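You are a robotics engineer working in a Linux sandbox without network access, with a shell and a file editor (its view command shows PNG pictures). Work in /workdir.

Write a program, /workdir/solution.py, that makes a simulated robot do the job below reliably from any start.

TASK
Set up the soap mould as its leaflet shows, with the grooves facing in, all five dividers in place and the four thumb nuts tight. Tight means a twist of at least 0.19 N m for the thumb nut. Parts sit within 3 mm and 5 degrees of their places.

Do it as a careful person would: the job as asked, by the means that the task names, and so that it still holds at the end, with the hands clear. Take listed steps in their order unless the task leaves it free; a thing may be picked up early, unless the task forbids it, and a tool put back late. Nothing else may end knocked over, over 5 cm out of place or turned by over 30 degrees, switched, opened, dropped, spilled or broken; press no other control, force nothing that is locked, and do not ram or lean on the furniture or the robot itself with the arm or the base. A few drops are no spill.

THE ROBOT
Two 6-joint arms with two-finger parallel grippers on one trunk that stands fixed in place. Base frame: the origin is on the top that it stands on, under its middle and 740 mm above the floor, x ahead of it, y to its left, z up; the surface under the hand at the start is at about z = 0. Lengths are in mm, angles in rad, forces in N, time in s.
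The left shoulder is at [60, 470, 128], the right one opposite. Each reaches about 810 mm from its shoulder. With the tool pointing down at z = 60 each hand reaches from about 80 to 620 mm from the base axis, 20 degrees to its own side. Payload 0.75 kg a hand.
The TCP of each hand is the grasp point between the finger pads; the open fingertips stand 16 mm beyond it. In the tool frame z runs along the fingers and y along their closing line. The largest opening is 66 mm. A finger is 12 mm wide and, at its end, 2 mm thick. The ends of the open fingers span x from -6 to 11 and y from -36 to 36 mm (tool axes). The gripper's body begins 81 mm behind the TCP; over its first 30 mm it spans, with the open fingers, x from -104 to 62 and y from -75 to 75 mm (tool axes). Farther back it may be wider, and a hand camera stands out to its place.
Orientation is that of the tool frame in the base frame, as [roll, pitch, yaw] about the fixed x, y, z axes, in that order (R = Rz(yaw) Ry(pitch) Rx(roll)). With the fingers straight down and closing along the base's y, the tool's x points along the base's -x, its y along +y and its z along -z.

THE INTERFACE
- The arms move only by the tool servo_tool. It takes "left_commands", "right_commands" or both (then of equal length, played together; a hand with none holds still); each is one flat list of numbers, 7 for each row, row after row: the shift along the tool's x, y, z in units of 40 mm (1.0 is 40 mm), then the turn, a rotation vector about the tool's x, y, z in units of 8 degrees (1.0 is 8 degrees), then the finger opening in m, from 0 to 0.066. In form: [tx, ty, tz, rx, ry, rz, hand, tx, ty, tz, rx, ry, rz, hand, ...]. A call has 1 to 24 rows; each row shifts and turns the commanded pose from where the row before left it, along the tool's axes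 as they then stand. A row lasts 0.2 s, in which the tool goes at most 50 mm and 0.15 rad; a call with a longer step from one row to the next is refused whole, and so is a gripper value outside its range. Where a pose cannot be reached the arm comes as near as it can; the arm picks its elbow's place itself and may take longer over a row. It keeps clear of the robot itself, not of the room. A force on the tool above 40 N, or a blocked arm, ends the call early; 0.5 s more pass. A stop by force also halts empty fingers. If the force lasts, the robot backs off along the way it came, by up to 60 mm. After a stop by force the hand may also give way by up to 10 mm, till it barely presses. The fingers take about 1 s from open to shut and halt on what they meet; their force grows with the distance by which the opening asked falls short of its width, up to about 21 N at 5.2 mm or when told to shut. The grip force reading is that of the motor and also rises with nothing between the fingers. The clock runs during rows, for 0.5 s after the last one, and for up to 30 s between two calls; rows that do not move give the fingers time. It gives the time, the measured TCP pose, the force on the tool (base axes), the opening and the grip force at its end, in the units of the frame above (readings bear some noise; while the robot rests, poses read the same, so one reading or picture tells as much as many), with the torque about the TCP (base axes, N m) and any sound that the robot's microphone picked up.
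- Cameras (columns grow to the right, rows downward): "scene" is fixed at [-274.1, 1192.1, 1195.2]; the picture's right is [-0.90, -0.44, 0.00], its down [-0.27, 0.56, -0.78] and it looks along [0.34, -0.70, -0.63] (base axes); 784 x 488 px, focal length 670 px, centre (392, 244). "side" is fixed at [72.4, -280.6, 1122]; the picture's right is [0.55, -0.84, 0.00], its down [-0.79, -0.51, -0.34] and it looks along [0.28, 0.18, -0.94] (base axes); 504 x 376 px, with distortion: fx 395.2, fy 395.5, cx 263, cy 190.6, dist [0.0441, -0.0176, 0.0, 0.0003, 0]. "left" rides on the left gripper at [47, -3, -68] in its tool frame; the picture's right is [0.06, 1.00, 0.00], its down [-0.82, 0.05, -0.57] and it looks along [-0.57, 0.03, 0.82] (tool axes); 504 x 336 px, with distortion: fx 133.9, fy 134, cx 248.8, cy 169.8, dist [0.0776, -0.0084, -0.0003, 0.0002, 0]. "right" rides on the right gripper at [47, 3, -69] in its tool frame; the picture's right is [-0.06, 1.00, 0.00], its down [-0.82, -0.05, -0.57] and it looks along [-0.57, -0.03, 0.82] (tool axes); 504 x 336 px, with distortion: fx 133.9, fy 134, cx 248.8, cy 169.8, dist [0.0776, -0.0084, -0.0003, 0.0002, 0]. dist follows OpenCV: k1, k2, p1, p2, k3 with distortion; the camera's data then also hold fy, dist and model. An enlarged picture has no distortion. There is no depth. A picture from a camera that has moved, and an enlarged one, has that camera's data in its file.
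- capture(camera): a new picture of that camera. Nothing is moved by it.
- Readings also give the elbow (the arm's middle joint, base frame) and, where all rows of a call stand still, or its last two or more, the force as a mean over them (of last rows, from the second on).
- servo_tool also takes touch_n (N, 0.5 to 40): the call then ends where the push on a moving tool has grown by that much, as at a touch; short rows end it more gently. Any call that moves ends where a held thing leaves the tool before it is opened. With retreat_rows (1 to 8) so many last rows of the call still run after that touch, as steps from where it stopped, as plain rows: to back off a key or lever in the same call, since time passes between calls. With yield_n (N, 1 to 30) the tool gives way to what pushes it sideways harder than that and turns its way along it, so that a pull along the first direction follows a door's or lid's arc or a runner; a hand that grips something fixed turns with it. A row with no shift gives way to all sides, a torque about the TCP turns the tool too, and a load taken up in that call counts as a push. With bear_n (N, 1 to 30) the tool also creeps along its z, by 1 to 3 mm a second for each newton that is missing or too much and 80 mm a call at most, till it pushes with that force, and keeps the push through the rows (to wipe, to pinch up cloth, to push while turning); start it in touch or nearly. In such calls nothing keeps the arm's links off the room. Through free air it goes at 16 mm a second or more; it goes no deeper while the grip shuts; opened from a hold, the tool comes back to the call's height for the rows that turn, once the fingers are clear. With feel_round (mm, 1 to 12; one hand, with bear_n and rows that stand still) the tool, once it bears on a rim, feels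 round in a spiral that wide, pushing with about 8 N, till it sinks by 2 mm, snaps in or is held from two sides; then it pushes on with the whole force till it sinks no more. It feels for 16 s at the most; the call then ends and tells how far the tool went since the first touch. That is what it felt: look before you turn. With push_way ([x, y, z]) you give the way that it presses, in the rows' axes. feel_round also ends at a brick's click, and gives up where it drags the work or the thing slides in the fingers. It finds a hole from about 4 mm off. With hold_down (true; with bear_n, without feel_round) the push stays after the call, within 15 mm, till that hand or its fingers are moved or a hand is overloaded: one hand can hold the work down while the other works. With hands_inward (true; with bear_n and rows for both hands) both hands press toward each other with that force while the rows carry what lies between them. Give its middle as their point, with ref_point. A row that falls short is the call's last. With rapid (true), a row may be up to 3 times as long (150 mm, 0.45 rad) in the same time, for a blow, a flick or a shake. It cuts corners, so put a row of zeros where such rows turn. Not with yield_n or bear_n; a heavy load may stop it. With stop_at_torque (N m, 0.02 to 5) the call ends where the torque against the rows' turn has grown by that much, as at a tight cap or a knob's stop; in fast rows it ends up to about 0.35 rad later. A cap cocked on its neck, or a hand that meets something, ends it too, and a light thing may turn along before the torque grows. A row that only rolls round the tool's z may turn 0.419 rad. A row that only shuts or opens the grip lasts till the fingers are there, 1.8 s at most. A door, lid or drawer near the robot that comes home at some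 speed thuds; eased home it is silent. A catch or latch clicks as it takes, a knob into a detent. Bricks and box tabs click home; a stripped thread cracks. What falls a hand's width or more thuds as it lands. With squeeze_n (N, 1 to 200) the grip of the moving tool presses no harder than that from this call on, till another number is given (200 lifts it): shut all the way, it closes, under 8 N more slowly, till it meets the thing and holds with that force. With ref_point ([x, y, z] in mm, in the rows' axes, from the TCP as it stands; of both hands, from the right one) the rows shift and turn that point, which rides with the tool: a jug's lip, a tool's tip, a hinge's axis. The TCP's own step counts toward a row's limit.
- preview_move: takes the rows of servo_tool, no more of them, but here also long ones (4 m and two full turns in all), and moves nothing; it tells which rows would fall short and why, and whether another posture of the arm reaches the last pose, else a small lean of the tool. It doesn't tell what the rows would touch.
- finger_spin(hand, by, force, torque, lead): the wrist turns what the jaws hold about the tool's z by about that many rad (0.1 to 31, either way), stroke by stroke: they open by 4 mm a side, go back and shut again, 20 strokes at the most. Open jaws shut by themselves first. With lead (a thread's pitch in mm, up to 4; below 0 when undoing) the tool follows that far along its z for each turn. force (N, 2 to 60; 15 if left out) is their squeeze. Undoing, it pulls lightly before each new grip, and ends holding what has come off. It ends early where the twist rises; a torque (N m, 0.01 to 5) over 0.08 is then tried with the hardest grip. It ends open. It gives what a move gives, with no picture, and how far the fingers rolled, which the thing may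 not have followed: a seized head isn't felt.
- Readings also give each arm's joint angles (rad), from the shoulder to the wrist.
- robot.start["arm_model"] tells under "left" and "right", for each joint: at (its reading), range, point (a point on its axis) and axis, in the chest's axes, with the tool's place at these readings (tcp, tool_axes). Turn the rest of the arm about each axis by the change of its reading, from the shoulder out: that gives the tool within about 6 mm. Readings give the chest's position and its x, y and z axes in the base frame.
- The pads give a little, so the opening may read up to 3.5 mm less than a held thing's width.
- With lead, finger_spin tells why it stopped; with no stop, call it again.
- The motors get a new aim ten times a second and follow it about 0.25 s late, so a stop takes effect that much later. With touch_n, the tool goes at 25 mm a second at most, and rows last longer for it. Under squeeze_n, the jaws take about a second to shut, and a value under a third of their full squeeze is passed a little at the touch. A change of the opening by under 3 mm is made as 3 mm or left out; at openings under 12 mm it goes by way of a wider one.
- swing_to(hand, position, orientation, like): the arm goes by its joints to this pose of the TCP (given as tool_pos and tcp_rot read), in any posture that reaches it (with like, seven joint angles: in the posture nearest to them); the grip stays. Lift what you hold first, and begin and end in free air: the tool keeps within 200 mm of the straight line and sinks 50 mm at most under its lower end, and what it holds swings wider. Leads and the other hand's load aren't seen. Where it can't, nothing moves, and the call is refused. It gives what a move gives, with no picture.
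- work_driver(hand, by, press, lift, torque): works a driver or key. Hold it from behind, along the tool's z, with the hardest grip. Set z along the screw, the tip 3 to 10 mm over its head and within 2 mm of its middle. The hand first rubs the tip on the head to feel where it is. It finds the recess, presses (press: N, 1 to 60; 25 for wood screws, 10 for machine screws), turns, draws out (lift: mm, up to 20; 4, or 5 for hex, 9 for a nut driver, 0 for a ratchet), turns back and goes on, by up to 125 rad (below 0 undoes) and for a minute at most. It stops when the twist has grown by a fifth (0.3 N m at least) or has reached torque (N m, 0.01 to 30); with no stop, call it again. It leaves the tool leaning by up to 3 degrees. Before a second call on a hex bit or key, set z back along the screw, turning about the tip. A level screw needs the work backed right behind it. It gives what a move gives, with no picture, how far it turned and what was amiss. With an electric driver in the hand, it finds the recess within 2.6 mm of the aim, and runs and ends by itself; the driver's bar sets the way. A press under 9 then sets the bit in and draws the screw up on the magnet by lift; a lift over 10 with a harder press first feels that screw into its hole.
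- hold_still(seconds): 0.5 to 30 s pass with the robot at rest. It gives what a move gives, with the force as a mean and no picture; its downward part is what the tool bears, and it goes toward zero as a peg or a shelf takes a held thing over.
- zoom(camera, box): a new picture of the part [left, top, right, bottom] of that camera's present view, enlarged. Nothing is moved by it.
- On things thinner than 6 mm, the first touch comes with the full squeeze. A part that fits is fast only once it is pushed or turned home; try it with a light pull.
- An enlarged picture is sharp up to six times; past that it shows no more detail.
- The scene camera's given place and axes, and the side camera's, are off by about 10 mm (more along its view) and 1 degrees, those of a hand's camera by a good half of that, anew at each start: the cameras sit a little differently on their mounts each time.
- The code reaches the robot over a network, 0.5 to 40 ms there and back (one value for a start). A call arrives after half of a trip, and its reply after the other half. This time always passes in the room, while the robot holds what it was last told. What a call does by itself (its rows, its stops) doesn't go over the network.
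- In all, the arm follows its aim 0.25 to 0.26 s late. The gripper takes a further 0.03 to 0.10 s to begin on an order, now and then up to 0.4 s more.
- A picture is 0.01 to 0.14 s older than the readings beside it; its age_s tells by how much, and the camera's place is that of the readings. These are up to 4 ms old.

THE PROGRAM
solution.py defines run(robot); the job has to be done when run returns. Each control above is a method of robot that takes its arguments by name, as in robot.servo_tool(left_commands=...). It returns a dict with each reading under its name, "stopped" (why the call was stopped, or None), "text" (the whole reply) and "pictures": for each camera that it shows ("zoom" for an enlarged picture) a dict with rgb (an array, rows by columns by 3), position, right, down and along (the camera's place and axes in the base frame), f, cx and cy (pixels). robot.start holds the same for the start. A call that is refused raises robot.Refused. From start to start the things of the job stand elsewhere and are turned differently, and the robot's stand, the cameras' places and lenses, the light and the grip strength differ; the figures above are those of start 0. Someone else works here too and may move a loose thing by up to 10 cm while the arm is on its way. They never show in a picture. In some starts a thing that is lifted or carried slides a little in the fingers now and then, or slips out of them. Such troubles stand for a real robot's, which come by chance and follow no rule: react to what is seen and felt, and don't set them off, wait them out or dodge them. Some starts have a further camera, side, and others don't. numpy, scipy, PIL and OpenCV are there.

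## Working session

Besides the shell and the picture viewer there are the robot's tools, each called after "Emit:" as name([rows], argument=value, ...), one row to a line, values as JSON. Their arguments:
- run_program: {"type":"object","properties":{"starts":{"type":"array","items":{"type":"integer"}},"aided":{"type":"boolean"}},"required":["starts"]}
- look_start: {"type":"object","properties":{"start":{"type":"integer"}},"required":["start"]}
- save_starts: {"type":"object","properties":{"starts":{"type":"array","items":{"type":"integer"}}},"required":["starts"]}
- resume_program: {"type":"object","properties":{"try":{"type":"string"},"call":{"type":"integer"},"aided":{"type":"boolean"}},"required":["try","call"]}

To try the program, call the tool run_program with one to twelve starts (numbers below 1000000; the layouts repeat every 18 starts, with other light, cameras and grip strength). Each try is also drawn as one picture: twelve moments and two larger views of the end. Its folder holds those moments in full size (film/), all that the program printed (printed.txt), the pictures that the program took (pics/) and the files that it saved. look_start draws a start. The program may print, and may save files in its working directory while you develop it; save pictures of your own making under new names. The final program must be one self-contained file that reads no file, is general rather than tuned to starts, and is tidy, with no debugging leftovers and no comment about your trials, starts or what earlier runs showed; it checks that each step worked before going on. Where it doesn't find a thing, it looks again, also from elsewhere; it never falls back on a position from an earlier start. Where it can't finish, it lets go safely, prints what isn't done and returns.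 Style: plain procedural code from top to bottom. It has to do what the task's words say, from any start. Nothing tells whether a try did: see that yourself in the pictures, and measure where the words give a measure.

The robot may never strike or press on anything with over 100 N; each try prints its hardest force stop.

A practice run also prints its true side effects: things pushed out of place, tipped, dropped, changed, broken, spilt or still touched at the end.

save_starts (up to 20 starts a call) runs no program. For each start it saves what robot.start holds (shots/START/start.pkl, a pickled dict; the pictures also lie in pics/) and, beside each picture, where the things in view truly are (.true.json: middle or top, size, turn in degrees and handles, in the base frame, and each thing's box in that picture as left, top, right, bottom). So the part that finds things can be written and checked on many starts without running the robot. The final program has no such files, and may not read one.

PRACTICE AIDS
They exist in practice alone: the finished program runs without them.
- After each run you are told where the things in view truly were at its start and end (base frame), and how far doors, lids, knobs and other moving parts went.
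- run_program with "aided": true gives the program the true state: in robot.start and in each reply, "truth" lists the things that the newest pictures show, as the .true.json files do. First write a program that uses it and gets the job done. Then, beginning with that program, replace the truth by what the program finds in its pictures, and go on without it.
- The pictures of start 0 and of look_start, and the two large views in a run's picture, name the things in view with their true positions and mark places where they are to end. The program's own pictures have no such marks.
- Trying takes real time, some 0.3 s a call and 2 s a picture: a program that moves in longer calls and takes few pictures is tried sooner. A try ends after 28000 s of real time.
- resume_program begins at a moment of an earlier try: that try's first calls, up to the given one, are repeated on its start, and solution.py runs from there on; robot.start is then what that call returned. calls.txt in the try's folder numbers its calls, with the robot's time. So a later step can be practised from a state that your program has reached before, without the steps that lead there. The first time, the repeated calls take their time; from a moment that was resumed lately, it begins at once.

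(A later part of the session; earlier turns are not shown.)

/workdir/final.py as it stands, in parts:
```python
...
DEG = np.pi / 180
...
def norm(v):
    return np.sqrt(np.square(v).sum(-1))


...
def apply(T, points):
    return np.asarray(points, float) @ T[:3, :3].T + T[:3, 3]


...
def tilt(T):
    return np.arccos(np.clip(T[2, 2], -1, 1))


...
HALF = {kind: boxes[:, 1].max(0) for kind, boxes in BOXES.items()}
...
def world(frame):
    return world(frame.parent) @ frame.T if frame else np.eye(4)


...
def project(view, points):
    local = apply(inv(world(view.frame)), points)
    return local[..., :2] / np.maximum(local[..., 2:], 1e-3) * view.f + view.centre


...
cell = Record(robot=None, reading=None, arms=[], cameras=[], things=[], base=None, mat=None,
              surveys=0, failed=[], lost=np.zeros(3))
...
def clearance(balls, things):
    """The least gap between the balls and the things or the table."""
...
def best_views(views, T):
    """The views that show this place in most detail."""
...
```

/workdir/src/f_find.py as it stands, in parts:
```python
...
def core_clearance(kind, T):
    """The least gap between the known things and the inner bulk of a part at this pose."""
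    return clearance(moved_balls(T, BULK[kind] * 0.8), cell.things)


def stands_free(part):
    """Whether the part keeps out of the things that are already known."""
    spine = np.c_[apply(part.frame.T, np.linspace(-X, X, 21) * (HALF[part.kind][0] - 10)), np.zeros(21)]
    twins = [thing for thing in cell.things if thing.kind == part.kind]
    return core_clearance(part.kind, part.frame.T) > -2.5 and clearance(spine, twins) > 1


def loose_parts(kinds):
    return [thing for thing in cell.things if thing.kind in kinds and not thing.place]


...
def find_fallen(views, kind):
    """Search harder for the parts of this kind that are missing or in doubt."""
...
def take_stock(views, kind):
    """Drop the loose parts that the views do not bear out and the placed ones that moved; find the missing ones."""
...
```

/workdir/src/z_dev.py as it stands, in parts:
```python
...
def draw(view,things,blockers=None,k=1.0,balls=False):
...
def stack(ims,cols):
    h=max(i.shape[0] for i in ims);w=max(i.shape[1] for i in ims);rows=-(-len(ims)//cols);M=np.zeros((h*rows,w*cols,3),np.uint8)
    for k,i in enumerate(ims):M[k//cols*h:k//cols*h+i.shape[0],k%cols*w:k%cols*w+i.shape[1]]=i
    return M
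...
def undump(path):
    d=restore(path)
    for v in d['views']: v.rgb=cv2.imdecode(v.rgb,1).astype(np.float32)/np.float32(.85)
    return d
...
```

```bash
cd /workdir && cat src/z_dev.py dev.py main_step.py mk.sh fin.sh | head -220
```

```text
# ---------------------------------------------------------------- dev
import pickle,os,time,sys
np.set_printoptions(precision=2,suppress=True,linewidth=170)
DEV=Record(calls=0,n=0,t0=time.time(),pics=True,truth=None,all={},oracle=False,misses=0)
def draw(view,things,blockers=None,k=1.0,balls=False):
    im=cv2.resize(np.clip(view.rgb*min(2,110/view.rgb.mean()),0,255).astype(np.uint8)[...,::-1],None,fx=k,fy=k,interpolation=cv2.INTER_CUBIC)
    for t in things:
        for sh in t.shapes:
            s=seen_edges(view,t,sh,blockers if blockers is not None else cell.things)
            for p,r in zip(s.uv,s.rim):
                cv2.circle(im,tuple(np.round(((p+.5)*k-.5)*16).astype(int)),9,(0,255,0) if r else (255,0,255),-1,cv2.LINE_AA,4)
    if balls:
        u,v=np.meshgrid(np.arange(0,view.size[0],6),np.arange(0,view.size[1],6));uv=np.c_[u.ravel(),v.ravel()]
        h=hidden(view,apply(world(view.frame),np.c_[(uv-view.centre)/view.f,np.ones(len(uv))]*3000),[])
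        for p in uv[h]: cv2.circle(im,tuple((p*k).astype(int)),1,(0,0,255),-1)
    return im
def stack(ims,cols):
    h=max(i.shape[0] for i in ims);w=max(i.shape[1] for i in ims);rows=-(-len(ims)//cols);M=np.zeros((h*rows,w*cols,3),np.uint8)
    for k,i in enumerate(ims):M[k//cols*h:k//cols*h+i.shape[0],k%cols*w:k%cols*w+i.shape[1]]=i
    return M
U=np.r_[1,1,1,DEG,DEG,DEG]
def show(tag,arm,views,things,part=None):
    DEV.n+=1
    txt=f"[{DEV.n} c{DEV.calls}] {tag} "+' '.join(f"{t.kind}:{t.match:.2f}/{t.shown}" for t in things if t.shown and (t.place is None or t.match<.2))
    if arm: txt+=f" {arm.name} d{(to_vec(inv(arm.frame.mean)@arm.frame.T)/U).round(1)}"
    if part: txt+=f" part d{(to_vec(inv(part.frame.mean)@part.frame.T)/U).round(1)}"
    print(txt)
    if DEV.pics:
        os.makedirs('o',exist_ok=True)
        cv2.imwrite(f'o/{DEV.n:03d}.jpg',stack([draw(v,things,k=620/v.size[0]) for v in views[:6]],min(len(views),3) if len(views)!=4 else 2),[cv2.IMWRITE_JPEG_QUALITY,88])
class Counted:
    def __init__(s,robot): sys.stdout=open('log.txt','w',buffering=1);s.r=robot;s.start=robot.start;s.Refused=robot.Refused
    def __getattr__(s,n):
        f=getattr(s.r,n)
        def g(**k):
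            r=f(**k);DEV.calls+=1
            if r.get('truth'): DEV.truth=r['truth'];DEV.all.update({(t['name'],tuple(t['centre'])):t for t in r['truth']})
            return r
        return g
def pack(views): return [Record(**{**vars(v),'rgb':v.rgb.astype(np.float16)}) for v in views]
def unpack(views): return [Record(**{**vars(v),'rgb':v.rgb.astype(np.float32)}) for v in views]
def checkpoint(name,**extra):
    note_reading(cell.robot.hold_still(seconds=0.5))
    state={k:v for k,v in vars(cell).items() if k!='robot'};f=os.path.abspath(f'ck_{DEV.calls}.pkl')
    pickle.dump(dict(cell=state,calls=DEV.calls,n=DEV.n,name=name,**extra),open(f,'wb'));print('CHECKPOINT',name,'call',DEV.calls,'t',cell.reading['clock'],'real',round(time.time()-DEV.t0),'cpu',round(time.process_time()))
    open('/workdir/cks.txt','a').write(f+' '+' '.join(map(str,ck_key(cell.reading)))+'\n')
def ck_key(r): return [r['clock'],*r['left_tool_pos'],*r['right_tool_pos']]
def find_ck(start):
    k=os.getcwd().split('_start')[1].split('_')[0]
    L=[l.split() for l in open('/workdir/cks.txt') if f'_start{k}/' in l or f'_start{k}_' in l]
    best=min(L[::-1],key=lambda l:abs(np.array(l[1:],float)-ck_key(start)).sum());print('RESUME',best,ck_key(start));return best[0]
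def restore(path,robot=None):
    d=pickle.load(open(path,'rb'));vars(cell).update(d['cell']);cell.robot=robot;DEV.calls=d['calls'];DEV.n=d['n']
    for t in cell.things:
        t.shapes=SHAPES[t.kind];t.examined=getattr(t,"examined",False)
        if hasattr(t,'goal'):
            t.place=None
            if t.goal is not None: t.place=new_place(JOB[t.kind][t.goal],'goal',0,t.goal);t.frame.parent=cell.things[0].frame
            del t.goal
    cell.base,cell.mat=cell.things[:2]
    return d
NAME={'long mould wall':'long wall','short mould wall':'short wall','clamp bar':'bar','mould lid':'lid','thumb nut':'nut'}
def truth(i):
    import glob,json
    T={}
    for f in glob.glob(f'/workdir/shots/{i%18}/pics/*.true.json'):
        for t in json.load(open(f))['things']: T[(t['name'],tuple(t['centre']))]=t
    y0=[t['centre'][1] for t in T.values() if t['name']=='long divider'][0]+300
    return [(NAME.get(t['name'],t['name']),pose(np.array(t['centre'])-(313,y0,0),turn(Z*t['yaw']*DEG)),t['tilt']) for k,t in sorted(T.items())]
def add_truth(i):
    for k,T,t in truth(i):
        if t>10 and k!='nut': T=T@pose(R=turn(t*DEG*X))
        cell.things.append(new_thing(k,T))
def desc(leg):
    arm,g,p=leg;T=world(p.frame);pad=apply(g.T,PAD);z=g.T[:3,2]
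    return f"{arm.name[0]}[x{pad[0]:.0f} l{np.degrees(np.arccos(np.clip(-z[2],-1,1))):.0f}]>{p.use}({T[0,3]:.0f},{T[1,3]:.0f},{T[2,3]:.0f} y{np.degrees(np.arctan2(T[1,0],T[0,0])):.0f} t{tilt(T)/DEG:.0f})"
def start_no(): return int(os.getcwd().split('_start')[1].split('_')[0])
def true_things(L=None):
    y0=[0,0,0,0,-100,-100,0,-50,0,-100,0,50,0,0,0,0,-100,-100][start_no()%18]-5-100*(start_no()%18==0)
    return [(NAME.get(t['name'],t['name']),np.array(t['centre'])-(313,y0,0),t['yaw'],t['tilt']) for t in L or DEV.truth or []]
def true_of(part):
    c=[e for e in true_things() if e[0]==part.kind]
    if not c: return 'no truth'
    F=world(part.frame);k,p,y,t=min(c,key=lambda e:norm(e[1]-F[:3,3]))
    return f"truth {p} y{y:.0f} t{t} est-truth {(F[:3,3]-p).round(1)} y{np.degrees(np.arctan2(F[1,0],F[0,0])):.1f} t{tilt(F)/DEG:.1f}"
def compare(views=None,kind=None):
    for p in loose_parts(JOB):
        s=true_of(p)
        if s!='no truth' and min(norm(e[1]-world(p.frame)[:3,3]) for e in true_things() if e[0]==p.kind)>4: print('  COMPARE',p.kind,round(p.match,2),s)
    print('  missing',[k for k in JOB if missing(k)])
    if DEV.oracle and kind:
        T=true_things(list(DEV.all.values()));bad=[p for p in loose_parts([kind]) if min([norm(e[1]-p.frame.T[:3,3]) for e in T if e[0]==kind]+[99])>9]
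        DEV.misses=DEV.misses+1 if bad or missing(kind) else 0
        print('  RESULT',kind,'bad' if bad else 'missing' if missing(kind) else 'ok',DEV.misses,[(e[1].tolist(),e[2],e[3]) for e in T if e[0]==kind])
        if DEV.misses>=2 and getattr(DEV,'rescue',True):
            DEV.misses=0;cell.things=[t for t in cell.things if not any(t is b for b in bad)]
            for e in T:
                if e[0]==kind and missing(kind) and all(norm(world(t.frame)[:3,3]-e[1])>9 for t in cell.things if t.kind==kind):
                    g=true_pose(views,e);cell.things.append(g);print('  ORACLE',kind,e[1:],round(g.match,2))
def true_pose(views,e):
    G=[]
    for phi in range(0,360,20) if e[3]>3 else [0]:
        R=turn(e[3]*DEG*np.array([np.cos(phi*DEG),np.sin(phi*DEG),0]));h=np.array([-np.sin(e[2]*DEG),np.cos(e[2]*DEG),0]);x=unit(np.cross(h,R[:,2]))
        x=x*np.sign(x@np.array([h[1],-h[0],0])+1e-9)
        G.append(try_pose(views,e[0],pose(e[1],np.c_[x,np.cross(R[:,2],x),R[:,2]]),1.5,5,8,cell.things))
    return max(G,key=lambda g:g.match)
def dump(views,kind):
    os.makedirs('s',exist_ok=True)
    V=[Record(**{**vars(v),'rgb':cv2.imencode('.jpg',np.clip(v.rgb*.85+.5,0,255).astype(np.uint8),[cv2.IMWRITE_JPEG_QUALITY,98,cv2.IMWRITE_JPEG_SAMPLING_FACTOR,cv2.IMWRITE_JPEG_SAMPLING_FACTOR_444])[1]}) for v in views]
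    pickle.dump(dict(cell={k:v for k,v in vars(cell).items() if k!='robot'},views=V,kind=kind,truth=true_things(list(DEV.all.values())),calls=DEV.calls,n=DEV.n),open(f's/{DEV.calls:04d}.pkl','wb'))
    print('  DUMP',DEV.calls)
def undump(path):
    d=restore(path)
    for v in d['views']: v.rgb=cv2.imdecode(v.rgb,1).astype(np.float32)/np.float32(.85)
    return d
_overview=overview
def overview():
    DEV.all={};return _overview()
import glob,json,sys
for _f in sorted(glob.glob('/workdir/src/*.py')): exec(compile(open(_f).read(),_f,'exec'))
def load(i):
    d=restore(f'/workdir/runs/{"010" if i<9 else "011"}_start{i}/ck_survey.pkl');return unpack(d['views'])
def run(robot):
    robot=Counted(robot)
    d=restore(find_ck(robot.start),robot)
    try:
        do_step(next(k for k in JOB if open_numbers(k)))
    finally:
        print('END call',DEV.calls,'t',cell.reading['clock'],'real',round(time.time()-DEV.t0),'cpu',round(time.process_time()))
#!/bin/bash
cd /workdir; cat src/[a-y]_*.py src/z_dev.py "$@" > solution.py && python -c "import solution"
#!/bin/bash
cd /workdir; cat src/[a-y]_*.py | grep -v '#D$' > final.py && python -c "import final" && python v/lint.py final.py
```

```bash
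cd /workdir && cat > v/pm.py <<'E'
import re,glob,collections
for f in sorted(glob.glob('runs/03[2-9]*/log.txt')+glob.glob('runs/04*/log.txt')+glob.glob('runs/02[5-9]*/log.txt')):
    C=collections.Counter();n=0;first={}
    for l in open(f):
        m=re.match(r'\[(\d+) c(\d+)\] inspect\w* (.*?) (left|right) d\[',l)
        if not m: continue
        it=re.findall(r'([a-z ]+):([\d.]+)/(\d+)',m.group(3));it=[(a.strip(),float(b),int(c)) for a,b,c in it]
        n+=1
        b=[x for x in it if x[0]=='base']
        if not b or b[0][1]<.25: continue
        k=it.index(b[0])
        for a,mm,s in it[k+1:]:
            if mm<.07 and s>150: C[a]+=1;first.setdefault(a,(m.group(2),mm,s))
    if n: print(f,n,dict(C),first)
E
python v/pm.py | cut -c1-220
```

```text
runs/025_start28/log.txt 7 {} {}
runs/025_start32/log.txt 7 {} {}
runs/026_start36/log.txt 203 {} {}
runs/026_start37/log.txt 210 {'bar': 1} {'bar': ('1617', 0.05, 157)}
runs/026_start38/log.txt 223 {} {}
runs/026_start41/log.txt 216 {'short wall': 1} {'short wall': ('1601', 0.05, 156)}
runs/026_start42/log.txt 231 {'long divider': 3} {'long divider': ('728', 0.05, 248)}
runs/026_start46/log.txt 209 {} {}
runs/026_start49/log.txt 206 {'lid': 1} {'lid': ('1656', 0.06, 440)}
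runs/026_start50/log.txt 212 {} {}
runs/026_start52/log.txt 225 {} {}
runs/028_start39/log.txt 227 {} {}
runs/028_start40/log.txt 219 {'long wall': 4} {'long wall': ('462', 0.06, 449)}
runs/028_start43/log.txt 207 {'lid': 2} {'lid': ('1374', 0.06, 229)}
runs/028_start44/log.txt 209 {'long wall': 4, 'short wall': 1} {'long wall': ('545', 0.04, 248), 'short wall': ('1397', 0.06, 209)}
runs/028_start45/log.txt 216 {'long wall': 2} {'long wall': ('523', 0.04, 276)}
runs/028_start47/log.txt 227 {'long wall': 2, 'lid': 1} {'long wall': ('549', 0.05, 391), 'lid': ('1805', 0.04, 221)}
runs/028_start48/log.txt 250 {'long wall': 3, 'short wall': 2} {'long wall': ('699', 0.06, 423), 'short wall': ('1412', 0.05, 153)}
runs/028_start51/log.txt 223 {'short wall': 3, 'lid': 4} {'short wall': ('1208', 0.06, 204), 'lid': ('1400', 0.06, 287)}
runs/028_start53/log.txt 208 {'long wall': 1, 'short wall': 2} {'long wall': ('638', 0.06, 165), 'short wall': ('981', 0.06, 166)}
runs/029_start48/log.txt 21 {} {}
runs/032_start1008/log.txt 223 {'long wall': 1} {'long wall': ('577', 0.06, 372)}
runs/032_start1010/log.txt 245 {'long divider': 5, 'lid': 1} {'long divider': ('628', 0.05, 351), 'lid': ('1143', 0.06, 448)}
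runs/032_start1014/log.txt 18 {} {}
runs/032_start1021/log.txt 206 {'long wall': 2, 'bar': 1} {'long wall': ('526', 0.04, 403), 'bar': ('1039', 0.05, 168)}
runs/032_start1024/log.txt 231 {'long wall': 1, 'short wall': 6} {'long wall': ('572', 0.05, 175), 'short wall': ('991', 0.03, 154)}
runs/032_start65/log.txt 252 {'long wall': 21, 'long divider': 1, 'lid': 1} {'long wall': ('627', 0.06, 309), 'long divider': ('722', 0.05, 206), 'lid': ('1851', 0.04, 206)}
runs/033_start1001/log.txt 243 {'long wall': 1} {'long wall': ('549', 0.04, 153)}
runs/033_start1014/log.txt 91 {'long wall': 2} {'long wall': ('549', 0.05, 155)}
runs/033_start345678/log.txt 212 {'long wall': 2} {'long wall': ('1545', 0.05, 443)}
runs/033_start456789/log.txt 213 {'long wall': 2, 'long divider': 1} {'long wall': ('506', 0.05, 367), 'long divider': ('614', 0.06, 374)}
runs/033_start45679/log.txt 253 {'lid': 2} {'lid': ('1800', 0.06, 315)}
runs/033_start56780/log.txt 238 {'long wall': 2} {'long wall': ('865', 0.03, 164)}
runs/033_start7777/log.txt 208 {'long wall': 1} {'long wall': ('590', 0.06, 170)}
runs/033_start912345/log.txt 210 {'long wall': 2} {'long wall': ('614', 0.05, 306)}
runs/033_start99991/log.txt 173 {'long wall': 4} {'long wall': ('811', 0.01, 168)}
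runs/034_start1003/log.txt 154 {} {}
runs/034_start1009/log.txt 15 {} {}
runs/034_start1014/log.txt 167 {'long divider': 7} {'long divider': ('1150', 0.06, 478)}
runs/034_start1015/log.txt 39 {} {}
runs/034_start80/log.txt 43 {} {}
runs/034_start81/log.txt 160 {} {}
runs/034_start82/log.txt 117 {'short wall': 2} {'short wall': ('796', 0.05, 258)}
runs/034_start83/log.txt 10 {} {}
runs/034_start99991/log.txt 56 {} {}
runs/035_start1009/log.txt 20 {} {}
runs/036_start1009/log.txt 14 {} {}
runs/037_start1003/log.txt 132 {} {}
runs/037_start1009/log.txt 295 {'short wall': 8, 'lid': 1} {'short wall': ('2778', 0.06, 155), 'lid': ('3005', 0.06, 412)}
runs/037_start1014/log.txt 272 {'long divider': 4} {'long divider': ('1057', 0.05, 420)}
runs/037_start1015/log.txt 347 {'lid': 77, 'short wall': 2} {'lid': ('2269', 0.01, 324), 'short wall': ('2361', 0.06, 232)}
runs/037_start80/log.txt 310 {'long wall': 2, 'short wall': 4, 'lid': 1} {'long wall': ('2282', 0.04, 343), 'short wall': ('2282', 0.05, 503), 'lid': ('3777', 0.04, 215)}
runs/037_start81/log.txt 255 {} {}
runs/037_start82/log.txt 254 {'bar': 33} {'bar': ('2051', 0.04, 482)}
runs/037_start83/log.txt 26 {} {}
runs/037_start99991/log.txt 313 {'long wall': 2, 'lid': 1} {'long wall': ('1409', 0.06, 187), 'lid': ('3448', 0.06, 246)}
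runs/038_start83/log.txt 12 {} {}
runs/039_start1009/log.txt 24 {} {}
runs/040_start83/log.txt 13 {} {}
runs/041_start1009/log.txt 13 {} {}
runs/042_start101/log.txt 255 {'short wall': 6, 'lid': 1} {'short wall': ('2291', 0.03, 232), 'lid': ('2861', 0.05, 151)}
runs/042_start1011/log.txt 77 {} {}
runs/042_start1013/log.txt 249 {'long divider': 67, 'short wall': 45} {'long divider': ('742', 0.01, 276), 'short wall': ('748', 0.03, 194)}
runs/042_start1018/log.txt 228 {'long divider': 5} {'long divider': ('949', 0.04, 491)}
runs/042_start1021/log.txt 232 {} {}
runs/042_start104/log.txt 112 {} {}
runs/042_start1042/log.txt 272 {'long wall': 4, 'long divider': 2, 'short wall': 3} {'long wall': ('551', 0.06, 301), 'long divider': ('973', 0.03, 219), 'short wall': ('1785', 0.06, 163)}
runs/042_start105/log.txt 231 {} {}
runs/042_start108/log.txt 242 {'long wall': 4} {'long wall': ('1097', 0.06, 239)}
```

```bash
cd /workdir && cat src/b_shapes.py | sed -n 1,154p
```

```text
# ---------------------------------------------------------------- the kit
# A shape has edge points (place, tangent, the normals of the two faces), round shafts whose
# outline depends on the view, and boxes that stand for its bulk. A part's origin is its
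# middle, with x along it and any grooves on its +y side.

MAT_TOP, PLATE_TOP, LID_TOP, ROD_TOP = 10, 26, 76, 102.6
ROD_X, ROD_Y = 75, 114
LONG_GROOVES, SHORT_GROOVES = (-54, 0, 54), (-23, 23)


def new_shape(colour, rough=0.15):
    return Record(colour=colour, rough=rough, edges=np.zeros((0, 4, 3)), shafts=[], boxes=[])


def add_line(shape, a, b, n1, n2):
    a, b = np.array(a, float), np.array(b, float)
    length = norm(b - a)
    trim = min(0.8, length / 4) / length
    t = np.linspace(trim, 1 - trim, int(2 * length) + 1)[:, None]
    rows = np.broadcast_arrays(a + t * (b - a), unit(b - a), unit(n1), unit(n2))
    shape.edges = np.concatenate([shape.edges, np.stack(rows, 1)])


def add_ring(shape, centre, radius, face, outward=1, undercut=0):
    t = np.linspace(0, 2 * np.pi, int(radius * 4 * np.pi), endpoint=False)[:, None]
    out = np.cos(t) * X + np.sin(t) * Y
    rows = np.broadcast_arrays(np.array(centre) + radius * out, np.cross(Z, out), face * Z,
                               unit(outward * out - undercut * face * Z))
    shape.edges = np.concatenate([shape.edges, np.stack(rows, 1)])


def add_shaft(shape, x, y, radius, z0, z1, rings=(1, -1)):
    shape.shafts.append((x, y, radius, z0, z1))
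    for face in rings:
        add_ring(shape, (x, y, z1 if face > 0 else z0), radius, face)
    for a, b in ((0.92, 0.37), (0.37, 0.92), (0.7, 0.7)):
        shape.boxes.append([(x - a * radius, y - b * radius, z0), (x + a * radius, y + b * radius, z1)])


def add_slab(shape, corners, half, gaps=()):
    """A board with these anticlockwise x-z corners; the level edges of its +y face have gaps."""
    points = np.array([(x, 0, z) for x, z in corners], float)
    ends = np.roll(points, -1, 0)
    normals = np.cross(Y, unit(ends - points))
    for a, b, n, before in zip(points, ends, normals, np.roll(normals, 1, 0)):
        add_line(shape, a - half * Y, a + half * Y, n, before)
        add_line(shape, a - half * Y, b - half * Y, n, -Y)
        cuts = [a[0], b[0]]
        if abs(n[2]) > 0.9:
            cuts = sorted(cuts + [x for g in gaps for x in g if min(cuts) < x < max(cuts)])
        for x0, x1 in zip(cuts[::2], cuts[1::2]):
            add_line(shape, (x0, half, a[2]), (x1, half, b[2]), n, Y)


def block_shape(colour, x, y, z0, z1):
    shape = new_shape(colour)
    add_slab(shape, [(-x, z0), (x, z0), (x, z1), (-x, z1)], y)
    shape.boxes.append([(-x, -y, z0), (x, y, z1)])
    return shape


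def wall_shapes(half, top, ears_up, grooves):
    shape, body, lap = new_shape("wood"), half - 16.5, 20.1 - top
    if ears_up:
        right, ear = [(body, -top), (body, lap), (half, lap), (half, top)], (lap, top)
    else:
        right, ear = [(half, -top), (half, lap), (body, lap), (body, top)], (-top, lap)
    add_slab(shape, right + [(-x, z) for x, z in right[::-1]], 8, [(g - 4.5, g + 4.5) for g in grooves])
    shape.boxes += [[(-body, -8, -top), (body, 8, top)], [(-half, -8, ear[0]), (half, 8, ear[1])]]
    for side in (-1, 1):
        add_ring(shape, (side * (half - 8), 0, ear[1]), 3.8, 1, -1)
        add_ring(shape, (side * (half - 8), 0, ear[0]), 3.8, -1, -1)
        for g in grooves:
            add_line(shape, (g + side * 4.5, 8, top), (g + side * 4.5, 2, top), Z, -side * X)
            add_line(shape, (g + side * 2.6, 8, -top), (g + side * 2.6, 8, top - 6), Y, -side * X)
    for g in grooves:
        add_line(shape, (g - 4.5, 2, top), (g + 4.5, 2, top), Z, Y)
    return [shape]


def divider_shapes(colour, half, slots, slots_up):
    shape, side = new_shape(colour), [(4.6, 16), (2.6, 11), (2.6, -0.8)]
    corners = [(-half, -16), (half, -16), (half, 16)]
    for s in slots[::-1]:
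        corners += [(s + x, z) for x, z in side] + [(s - x, z) for x, z in side[::-1]]
    corners.append((-half, 16))
    add_slab(shape, corners if slots_up else [(-x, -z) for x, z in corners], 2)
    shape.boxes.append([(-half, -2, -16), (half, 2, 16)])
    return [shape]


def bar_shapes():
    shape = block_shape("brown", 122, 8, -6, 6)
    for side in (-1, 1):
        for face in (-1, 1):
            add_ring(shape, (side * ROD_Y, 0, 6 * face), 3.8, face, -1)
    return [shape]


def lid_shapes():
    board, knob = block_shape("wood", 105, 83, -15.3, -5.6), new_shape("brown")
    board.boxes.append([(-100, -62, -21.5), (100, 62, -15.3)])
    add_shaft(knob, 0, 0, 11.7, -5.6, 13.5, rings=(-1,))
    add_shaft(knob, 0, 0, 14.3, 13.5, 21.5)
    return [board, knob]


def nut_shapes():
    shape = new_shape("black", rough=0.3)
    add_shaft(shape, 0, 0, 12.7, -2.9, 7.8, rings=(-1,))
    add_shaft(shape, 0, 0, 7.35, -8, -3.8, rings=(-1,))
    add_ring(shape, (0, 0, 8.2), 12, 1)
    for z, radius in ((8.2, 3.25), (-8, 4.25), (-3.8, 7.55)):
        add_ring(shape, (0, 0, z), radius, np.sign(z), undercut=3)
    return [shape]


def mat_shapes():
    shape = block_shape("grey", 180, 440, MAT_TOP - 0.2, MAT_TOP)
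    shape.boxes.append([(-180, -440, 0), (180, 440, MAT_TOP)])
    return [shape]


def base_shapes():
    rods = new_shape("steel")
    for x in (-ROD_X, ROD_X):
        for y in (-ROD_Y, ROD_Y):
            add_shaft(rods, x, y, 2.95, PLATE_TOP, ROD_TOP - 2, rings=(-1,))
            add_ring(rods, (x, y, ROD_TOP), 2, 1)
    return [block_shape("white", 94.8, 133.8, 14.2, PLATE_TOP), rods]


SHAPES = {"long wall": wall_shapes(122, 20, False, LONG_GROOVES),
          "short wall": wall_shapes(83, 25, True, SHORT_GROOVES),
          "long divider": divider_shapes("blue", 111, LONG_GROOVES, True),
          "short divider": divider_shapes("yellow", 72, SHORT_GROOVES, False),
          "lid": lid_shapes(), "bar": bar_shapes(), "nut": nut_shapes(), "base": base_shapes(),
          "mat": mat_shapes(), "leaflet": [block_shape("white", 210, 1, -148, 148)]}
BOXES = {kind: np.array([box for shape in shapes for box in shape.boxes], float) for kind, shapes in SHAPES.items()}
HALF = {kind: boxes[:, 1].max(0) for kind, boxes in BOXES.items()}

# The leaflet's steps, with the places on the base where the parts of each kind end.
JOB = {"long wall": [level(ROD_X, 0, 46.7, 90), level(-ROD_X, 0, 46.7, -90)],
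       "short wall": [level(0, ROD_Y, 51.7, 180), level(0, -ROD_Y, 51.7, 0)],
       "long divider": [level(x, 0, 42.7, 90) for x in SHORT_GROOVES],
       "short divider": [level(0, y, 42.7) for y in LONG_GROOVES],
       "lid": [level(0, 0, 82.3, 90)],
       "bar": [level(x, 0, 82.8, 90) for x in (ROD_X, -ROD_X)],
       "nut": [level(x, y, 96.9) for x in (ROD_X, -ROD_X) for y in (ROD_Y, -ROD_Y)]}
# The heights above its place at which a part can catch on a rod's tip or an edge.
LEDGES = {"long wall": [76], "short wall": [56, 40, 20], "long divider": [50], "short divider": [40, 31, 15],
          "lid": [10], "bar": [26], "nut": [14]}
THREAD = 6      # how high above its place a nut rests before it is turned
```

```bash
cd /workdir && python - <<'E'
import re
s=open('src/f_find.py').read()
old=s[s.index('def stands_free(part):'):s.index('def loose_parts')]
new='''def stands_free(part):
    """Whether the part keeps out of the things that are already known, and is not one of them seen twice."""
    cross = np.vstack([np.linspace(-X, X, 21), np.linspace(-Z, Z, 9)]) * (HALF[part.kind] - (10, 0, 2))
    twins = [thing for thing in cell.things if thing.kind == part.kind]
    return (core_clearance(part.kind, part.frame.T) > -2.5
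            and clearance(np.c_[apply(part.frame.T, cross), np.zeros(30)], twins) > 1)


'''
open('src/f_find.py','w').write(s.replace(old,new))
E
cat > v/t1.py <<'E'
exec(open('dev.py').read())
DEV.pics=False
d=undump(sys.argv[1]);V=d['views'];kind=d['kind']
print([(e[1],e[2],e[3]) for e in d['truth'] if e[0]==kind])
t=time.time();take_stock(V,kind);find_fallen(V,kind)
print([(p.kind,p.frame.T[:3,3].round(),round(tilt(p.frame.T)/DEG),round(float(p.match),2)) for p in loose_parts([kind])],time.time()-t)
E
python v/t1.py runs/042_start1013/s/0722.pkl; tail -30 runs/042_start104/log.txt | cut -c1-200; ls runs/042_start104 runs/042_start104/s runs/042_start1011/s
```

```text
[(array([158., -91.,  12.]), -78.0, 90), (array([-22.,   1.,  43.]), -90.0, 0)]
  in mould long divider 1 [np.float64(0.0), np.float64(0.01)] [-0.4  0.3 48.2]
      turns [0.4, 0.33]
  find long divider [159. -91.  12.] 0.4 0.4 1026
[('long divider', array([159., -91.,  12.]), 92, 0.4)] 7.2828896045684814
CHECKPOINT short divider call 1851 t 2061.8 real 2864 cpu 279
      travel [ 4.7  1.4 -7. ] 1.17 
[304 c1861] hand base:0.17/41 mat:0.34/93 left d[-0.1  0.6  0.1  0.2 -0.2 -0. ]
      move [ 3.3  0.7 -1.6] 0.58 
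[305 c1865] hand mat:0.52/72 left d[-0.1 -0.3 -0.3  0.   0.  -0.1]
      move [ 0.5 -1.2 -0.6] 0.37 
[306 c1869] hand mat:0.46/83 left d[-0.4 -0.3 -0.2  0.  -0.   0.1]
      move [-1.7  0.6  5.7] 1.05 
[307 c1873] hand mat:0.46/73 left d[-0.2  0.4  0.1 -0.1  0.   0. ]
      move [ 0.5  0.4 -4.8] 1.13 
[308 c1877] hand base:0.55/26 mat:0.41/66 left d[-0.1  0.4 -0.3  0.1 -0.1  0. ]
      travel [-0.1 -0.4  4. ] 0.78 
      travel [ 1.7 -1.  -6. ] 1.03 
[309 c1882] hand base:0.18/42 mat:0.46/102 right d[-0.3 -0.4 -0.1 -0.2 -0.2  0.1]
      travel [ 3.  -0.7 -0. ] 0.38 
[310 c1886] hand mat:0.62/101 right d[ 0.   0.6 -0.9 -0.   0.   0.1]
      move [-1.  -0.1  0.8] 0.16 
[311 c1890] hand mat:0.61/81 right d[-0.4  0.2 -0.2 -0.  -0.1 -0. ]
      move [-1.7  2.4  3.1] 0.6 
[312 c1894] hand mat:0.57/84 right d[-0.2 -0.3 -0.5 -0.   0.   0. ]
      move [-0.3 -0.5 -3.5] 0.84 
[313 c1898] hand base:0.42/29 mat:0.46/95 right d[-0.4 -0.5 -0.3 -0.1 -0.   0.1]
      travel [-0.4  1.2  3.9] 1.2 
  DUMP 1899
  missing []
  RESULT short divider ok 0 [([-1.0, -54.0, 43.0], 0.0, 0), ([0.0, 1.0, 43.0], 0.0, 1), ([56.0, -305.0, 19.0], 39.0, 64)]
CHECKPOINT short divider call 1900 t 2110.7 real 2926 cpu 285
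Not done: 1 x short divider not in place; 1 x lid not in place; 2 x bar not in place; 4 x nut not in place
Twists of the nuts, N m:
END call 1900 t 2110.7 real 2926 cpu 285
runs/042_start1011/s:
0087.pkl
0590.pkl
0703.pkl
0749.pkl
0797.pkl
0843.pkl
0889.pkl
0936.pkl
0982.pkl
1030.pkl
1076.pkl
1122.pkl
1168.pkl

runs/042_start104:
calls.txt
ck_1025.pkl
ck_1041.pkl
ck_1070.pkl
ck_110.pkl
ck_1107.pkl
ck_1125.pkl
ck_1174.pkl
ck_1190.pkl
ck_120.pkl
ck_1200.pkl
ck_1254.pkl
ck_1270.pkl
ck_1327.pkl
ck_1343.pkl
ck_1353.pkl
ck_1404.pkl
ck_1455.pkl
ck_1504.pkl
ck_1553.pkl
ck_1603.pkl
ck_1652.pkl
ck_1703.pkl
ck_172.pkl
ck_1752.pkl
ck_1801.pkl
ck_1851.pkl
ck_188.pkl
ck_1900.pkl
ck_244.pkl
ck_260.pkl
ck_291.pkl
ck_301.pkl
ck_355.pkl
ck_371.pkl
ck_407.pkl
ck_425.pkl
ck_436.pkl
ck_488.pkl
ck_503.pkl
ck_519.pkl
ck_537.pkl
ck_595.pkl
ck_613.pkl
ck_644.pkl
ck_654.pkl
ck_709.pkl
ck_776.pkl
ck_792.pkl
ck_822.pkl
ck_873.pkl
ck_889.pkl
ck_944.pkl
ck_962.pkl
ck_972.pkl
film
film.png
log.txt
o
pics
printed.txt
s
solution.py

runs/042_start104/s:
0094.pkl
0171.pkl
0354.pkl
0487.pkl
0708.pkl
0775.pkl
1024.pkl
1253.pkl
1403.pkl
1454.pkl
1503.pkl
1552.pkl
1602.pkl
1651.pkl
1702.pkl
1751.pkl
1800.pkl
1850.pkl
1899.pkl
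```

```bash
cd /workdir && grep -E "DROP|RESULT|PUSH|push|STOPPED|LOST|PLAN|left [0-9]|gone" runs/042_start104/log.txt | cut -c1-200 | tail -22; echo; grep -E "DROP|RESULT|PUSH|push|STOPPED|LOST|PLAN|left [0-9]|gone" runs/042_start1011/log.txt | cut -c1-200 | tail -22; ls runs/042_start104/film runs/042_start104/*.png runs/*.png 2>/dev/null | tail -20
```

```text
PLAN short divider [  -3.21 -290.49   25.96] 0.0 r[x0 l0]>goal(-1,-52,43 y0 t0)
   left 1.5 0.8 truth [ -1. -53.  43.] y-1 t0 est-truth [0.5 0.4 0.3] y-0.5 t0.2
PLAN short divider [  -3.24 -342.64   25.98] 0.0 r[x0 l0]>goal(-1,1,43 y-180 t0)
   DROP short divider [ 10. -22. 118.]
   LOST short divider
  RESULT short divider ok 0 [([-1.0, -53.0, 43.0], -1.0, 0), ([4.0, -21.0, 78.0], 0.0, 5), ([-3.0, -394.0, 26.0], 0.0, 0)]
PLAN short divider [  3.94 -21.15  77.81] 0.0 r[x0 l0]>goal(-1,0,43 y180 t0)
   left 1.1 0.2 truth [ 0.  1. 43.] y0 t1 est-truth [-0.6  2.1 -0. ] y-0.3 t0.3
PLAN short divider [  -3.26 -394.59   25.93] 0.6 r[x0 l24]>goal(-1,57,43 y-180 t0)
   DROP short divider [  61. -314.  139.]
   LOST short divider
  RESULT short divider ok 0 [([-1.0, -54.0, 43.0], 0.0, 0), ([0.0, 1.0, 43.0], 0.0, 1), ([56.0, -305.0, 19.0], 39.0, 64)]
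  RESULT short divider ok 0 [([-1.0, -54.0, 43.0], 0.0, 0), ([0.0, 1.0, 43.0], 0.0, 1), ([56.0, -305.0, 19.0], 39.0, 64)]
  RESULT short divider ok 0 [([-1.0, -54.0, 43.0], 0.0, 0), ([0.0, 1.0, 43.0], 0.0, 1), ([56.0, -305.0, 19.0], 39.0, 64)]
  RESULT short divider ok 0 [([-1.0, -54.0, 43.0], 0.0, 0), ([0.0, 1.0, 43.0], 0.0, 1), ([56.0, -305.0, 19.0], 39.0, 64)]
  RESULT short divider ok 0 [([-1.0, -54.0, 43.0], 0.0, 0), ([0.0, 1.0, 43.0], 0.0, 1), ([56.0, -305.0, 19.0], 39.0, 64)]
  RESULT short divider ok 0 [([-1.0, -54.0, 43.0], 0.0, 0), ([0.0, 1.0, 43.0], 0.0, 1), ([56.0, -305.0, 19.0], 39.0, 64)]
  RESULT short divider ok 0 [([-1.0, -54.0, 43.0], 0.0, 0), ([0.0, 1.0, 43.0], 0.0, 1), ([56.0, -305.0, 19.0], 39.0, 64)]
  RESULT short divider ok 0 [([-1.0, -54.0, 43.0], 0.0, 0), ([0.0, 1.0, 43.0], 0.0, 1), ([56.0, -305.0, 19.0], 39.0, 64)]
  RESULT short divider ok 0 [([-1.0, -54.0, 43.0], 0.0, 0), ([0.0, 1.0, 43.0], 0.0, 1), ([56.0, -305.0, 19.0], 39.0, 64)]
  RESULT short divider ok 0 [([-1.0, -54.0, 43.0], 0.0, 0), ([0.0, 1.0, 43.0], 0.0, 1), ([56.0, -305.0, 19.0], 39.0, 64)]
  RESULT short divider ok 0 [([-1.0, -54.0, 43.0], 0.0, 0), ([0.0, 1.0, 43.0], 0.0, 1), ([56.0, -305.0, 19.0], 39.0, 64)]

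   left 1.9 0.5 truth [22.  1. 43.] y-90 t0 est-truth [-0.7  0.7 -0.7] y90.2 t0.9
PLAN short divider [  -3.19 -290.54   25.34] 0.0 r[x0 l0]>goal(-1,-53,43 y-0 t0)
   left 1.7 1.1 truth [  2. -53.  43.] y0 t0 est-truth [-1.   1.3  0.1] y-0.2 t0.8
PLAN short divider [  -3.29 -342.67   25.27] 0.0 r[x0 l0]>goal(-0,1,43 y180 t0)
   DROP short divider [  26. -280.  134.]
   LOST short divider
  RESULT short divider ok 0 [([2.0, -53.0, 43.0], 0.0, 0), ([25.0, -307.0, 18.0], -3.0, 111), ([-3.0, -394.0, 26.0], 0.0, 0)]
PLAN short divider [  -3.34 -394.64   25.8 ] 0.0 r[x0 l0]>goal(1,-2,43 y-180 t0)
   left 1.1 0.3 truth [-1.  0. 43.] y1 t0 est-truth [-0.2  2.4 -0.4] y0.5 t0.4
  gone bar [147.79 299.37  17.6 ] 0.5042807652911523
  RESULT short divider ok 0 [([0.0, -54.0, 43.0], 0.0, 0), ([25.0, -307.0, 18.0], -3.0, 111), ([-1.0, 0.0, 43.0], 1.0, 0)]
  gone bar [150.22 299.    13.11] 0.6435542233395866
  RESULT short divider ok 0 [([0.0, -54.0, 43.0], 0.0, 0), ([25.0, -307.0, 18.0], -3.0, 111), ([-1.0, 0.0, 43.0], 1.0, 0)]
  RESULT short divider ok 0 [([0.0, -54.0, 43.0], 0.0, 0), ([25.0, -307.0, 18.0], -3.0, 111), ([-1.0, 0.0, 43.0], 1.0, 0)]
  RESULT short divider ok 0 [([0.0, -54.0, 43.0], 0.0, 0), ([25.0, -307.0, 18.0], -3.0, 111), ([-1.0, 0.0, 43.0], 1.0, 0)]
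  RESULT short divider ok 0 [([0.0, -54.0, 43.0], 0.0, 0), ([25.0, -307.0, 18.0], -3.0, 111), ([-1.0, 0.0, 43.0], 1.0, 0)]
  RESULT short divider ok 0 [([0.0, -54.0, 43.0], 0.0, 0), ([25.0, -307.0, 18.0], -3.0, 111), ([-1.0, 0.0, 43.0], 1.0, 0)]
  RESULT short divider ok 0 [([0.0, -54.0, 43.0], 0.0, 0), ([25.0, -307.0, 18.0], -3.0, 111), ([-1.0, 0.0, 43.0], 1.0, 0)]
  RESULT short divider ok 0 [([0.0, -54.0, 43.0], 0.0, 0), ([25.0, -307.0, 18.0], -3.0, 111), ([-1.0, 0.0, 43.0], 1.0, 0)]
  RESULT short divider ok 0 [([0.0, -54.0, 43.0], 0.0, 0), ([25.0, -307.0, 18.0], -3.0, 111), ([-1.0, 0.0, 43.0], 1.0, 0)]
  RESULT short divider ok 0 [([0.0, -54.0, 43.0], 0.0, 0), ([25.0, -307.0, 18.0], -3.0, 111), ([-1.0, 0.0, 43.0], 1.0, 0)]
  RESULT short divider ok 0 [([0.0, -54.0, 43.0], 0.0, 0), ([25.0, -307.0, 18.0], -3.0, 111), ([-1.0, 0.0, 43.0], 1.0, 0)]
runs/042_start104/film.png

runs/042_start104/film:
00_0s.png
01_57s.png
02_109s.png
03_192s.png
04_309s.png
05_487s.png
06_753s.png
07_992s.png
08_1220s.png
09_1429s.png
10_1760s.png
11_2111s.png
```

```bash
cd /workdir && cat > v/t2.py <<'E'
exec(open('dev.py').read())
ims=[]
for f in sys.argv[1:]:
    d=undump(f);V=d['views'];kind=d['kind']
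    p=loose_parts([kind])[0];print(p.frame.T.round(2))
    for v in best_views(V,p.frame.T)[:3]:
        uv=project(v,p.frame.T[:3,3]);r=int(110*v.f/norm(p.frame.T[:3,3]-world(v.frame)[:3,3]));k=200/r
        im=draw(v,[],k=k);c=(uv*k).astype(int)
        im=cv2.copyMakeBorder(im,200,200,200,200,cv2.BORDER_CONSTANT);ims.append(im[c[1]:c[1]+400,c[0]:c[0]+400])
cv2.imwrite('/tmp/a.png',stack(ims,3))
E
python v/t2.py runs/042_start104/s/1454.pkl runs/042_start1011/s/0797.pkl
```

```text
[[   0.78   -0.29   -0.56   55.93]
 [   0.63    0.36    0.69 -304.91]
 [  -0.     -0.89    0.46   19.18]
 [   0.      0.      0.      1.  ]]
[[  -1.      0.01   -0.06   25.18]
 [   0.06    0.37   -0.93 -307.81]
 [   0.01   -0.93   -0.37   17.37]
 [   0.      0.      0.      1.  ]]
```

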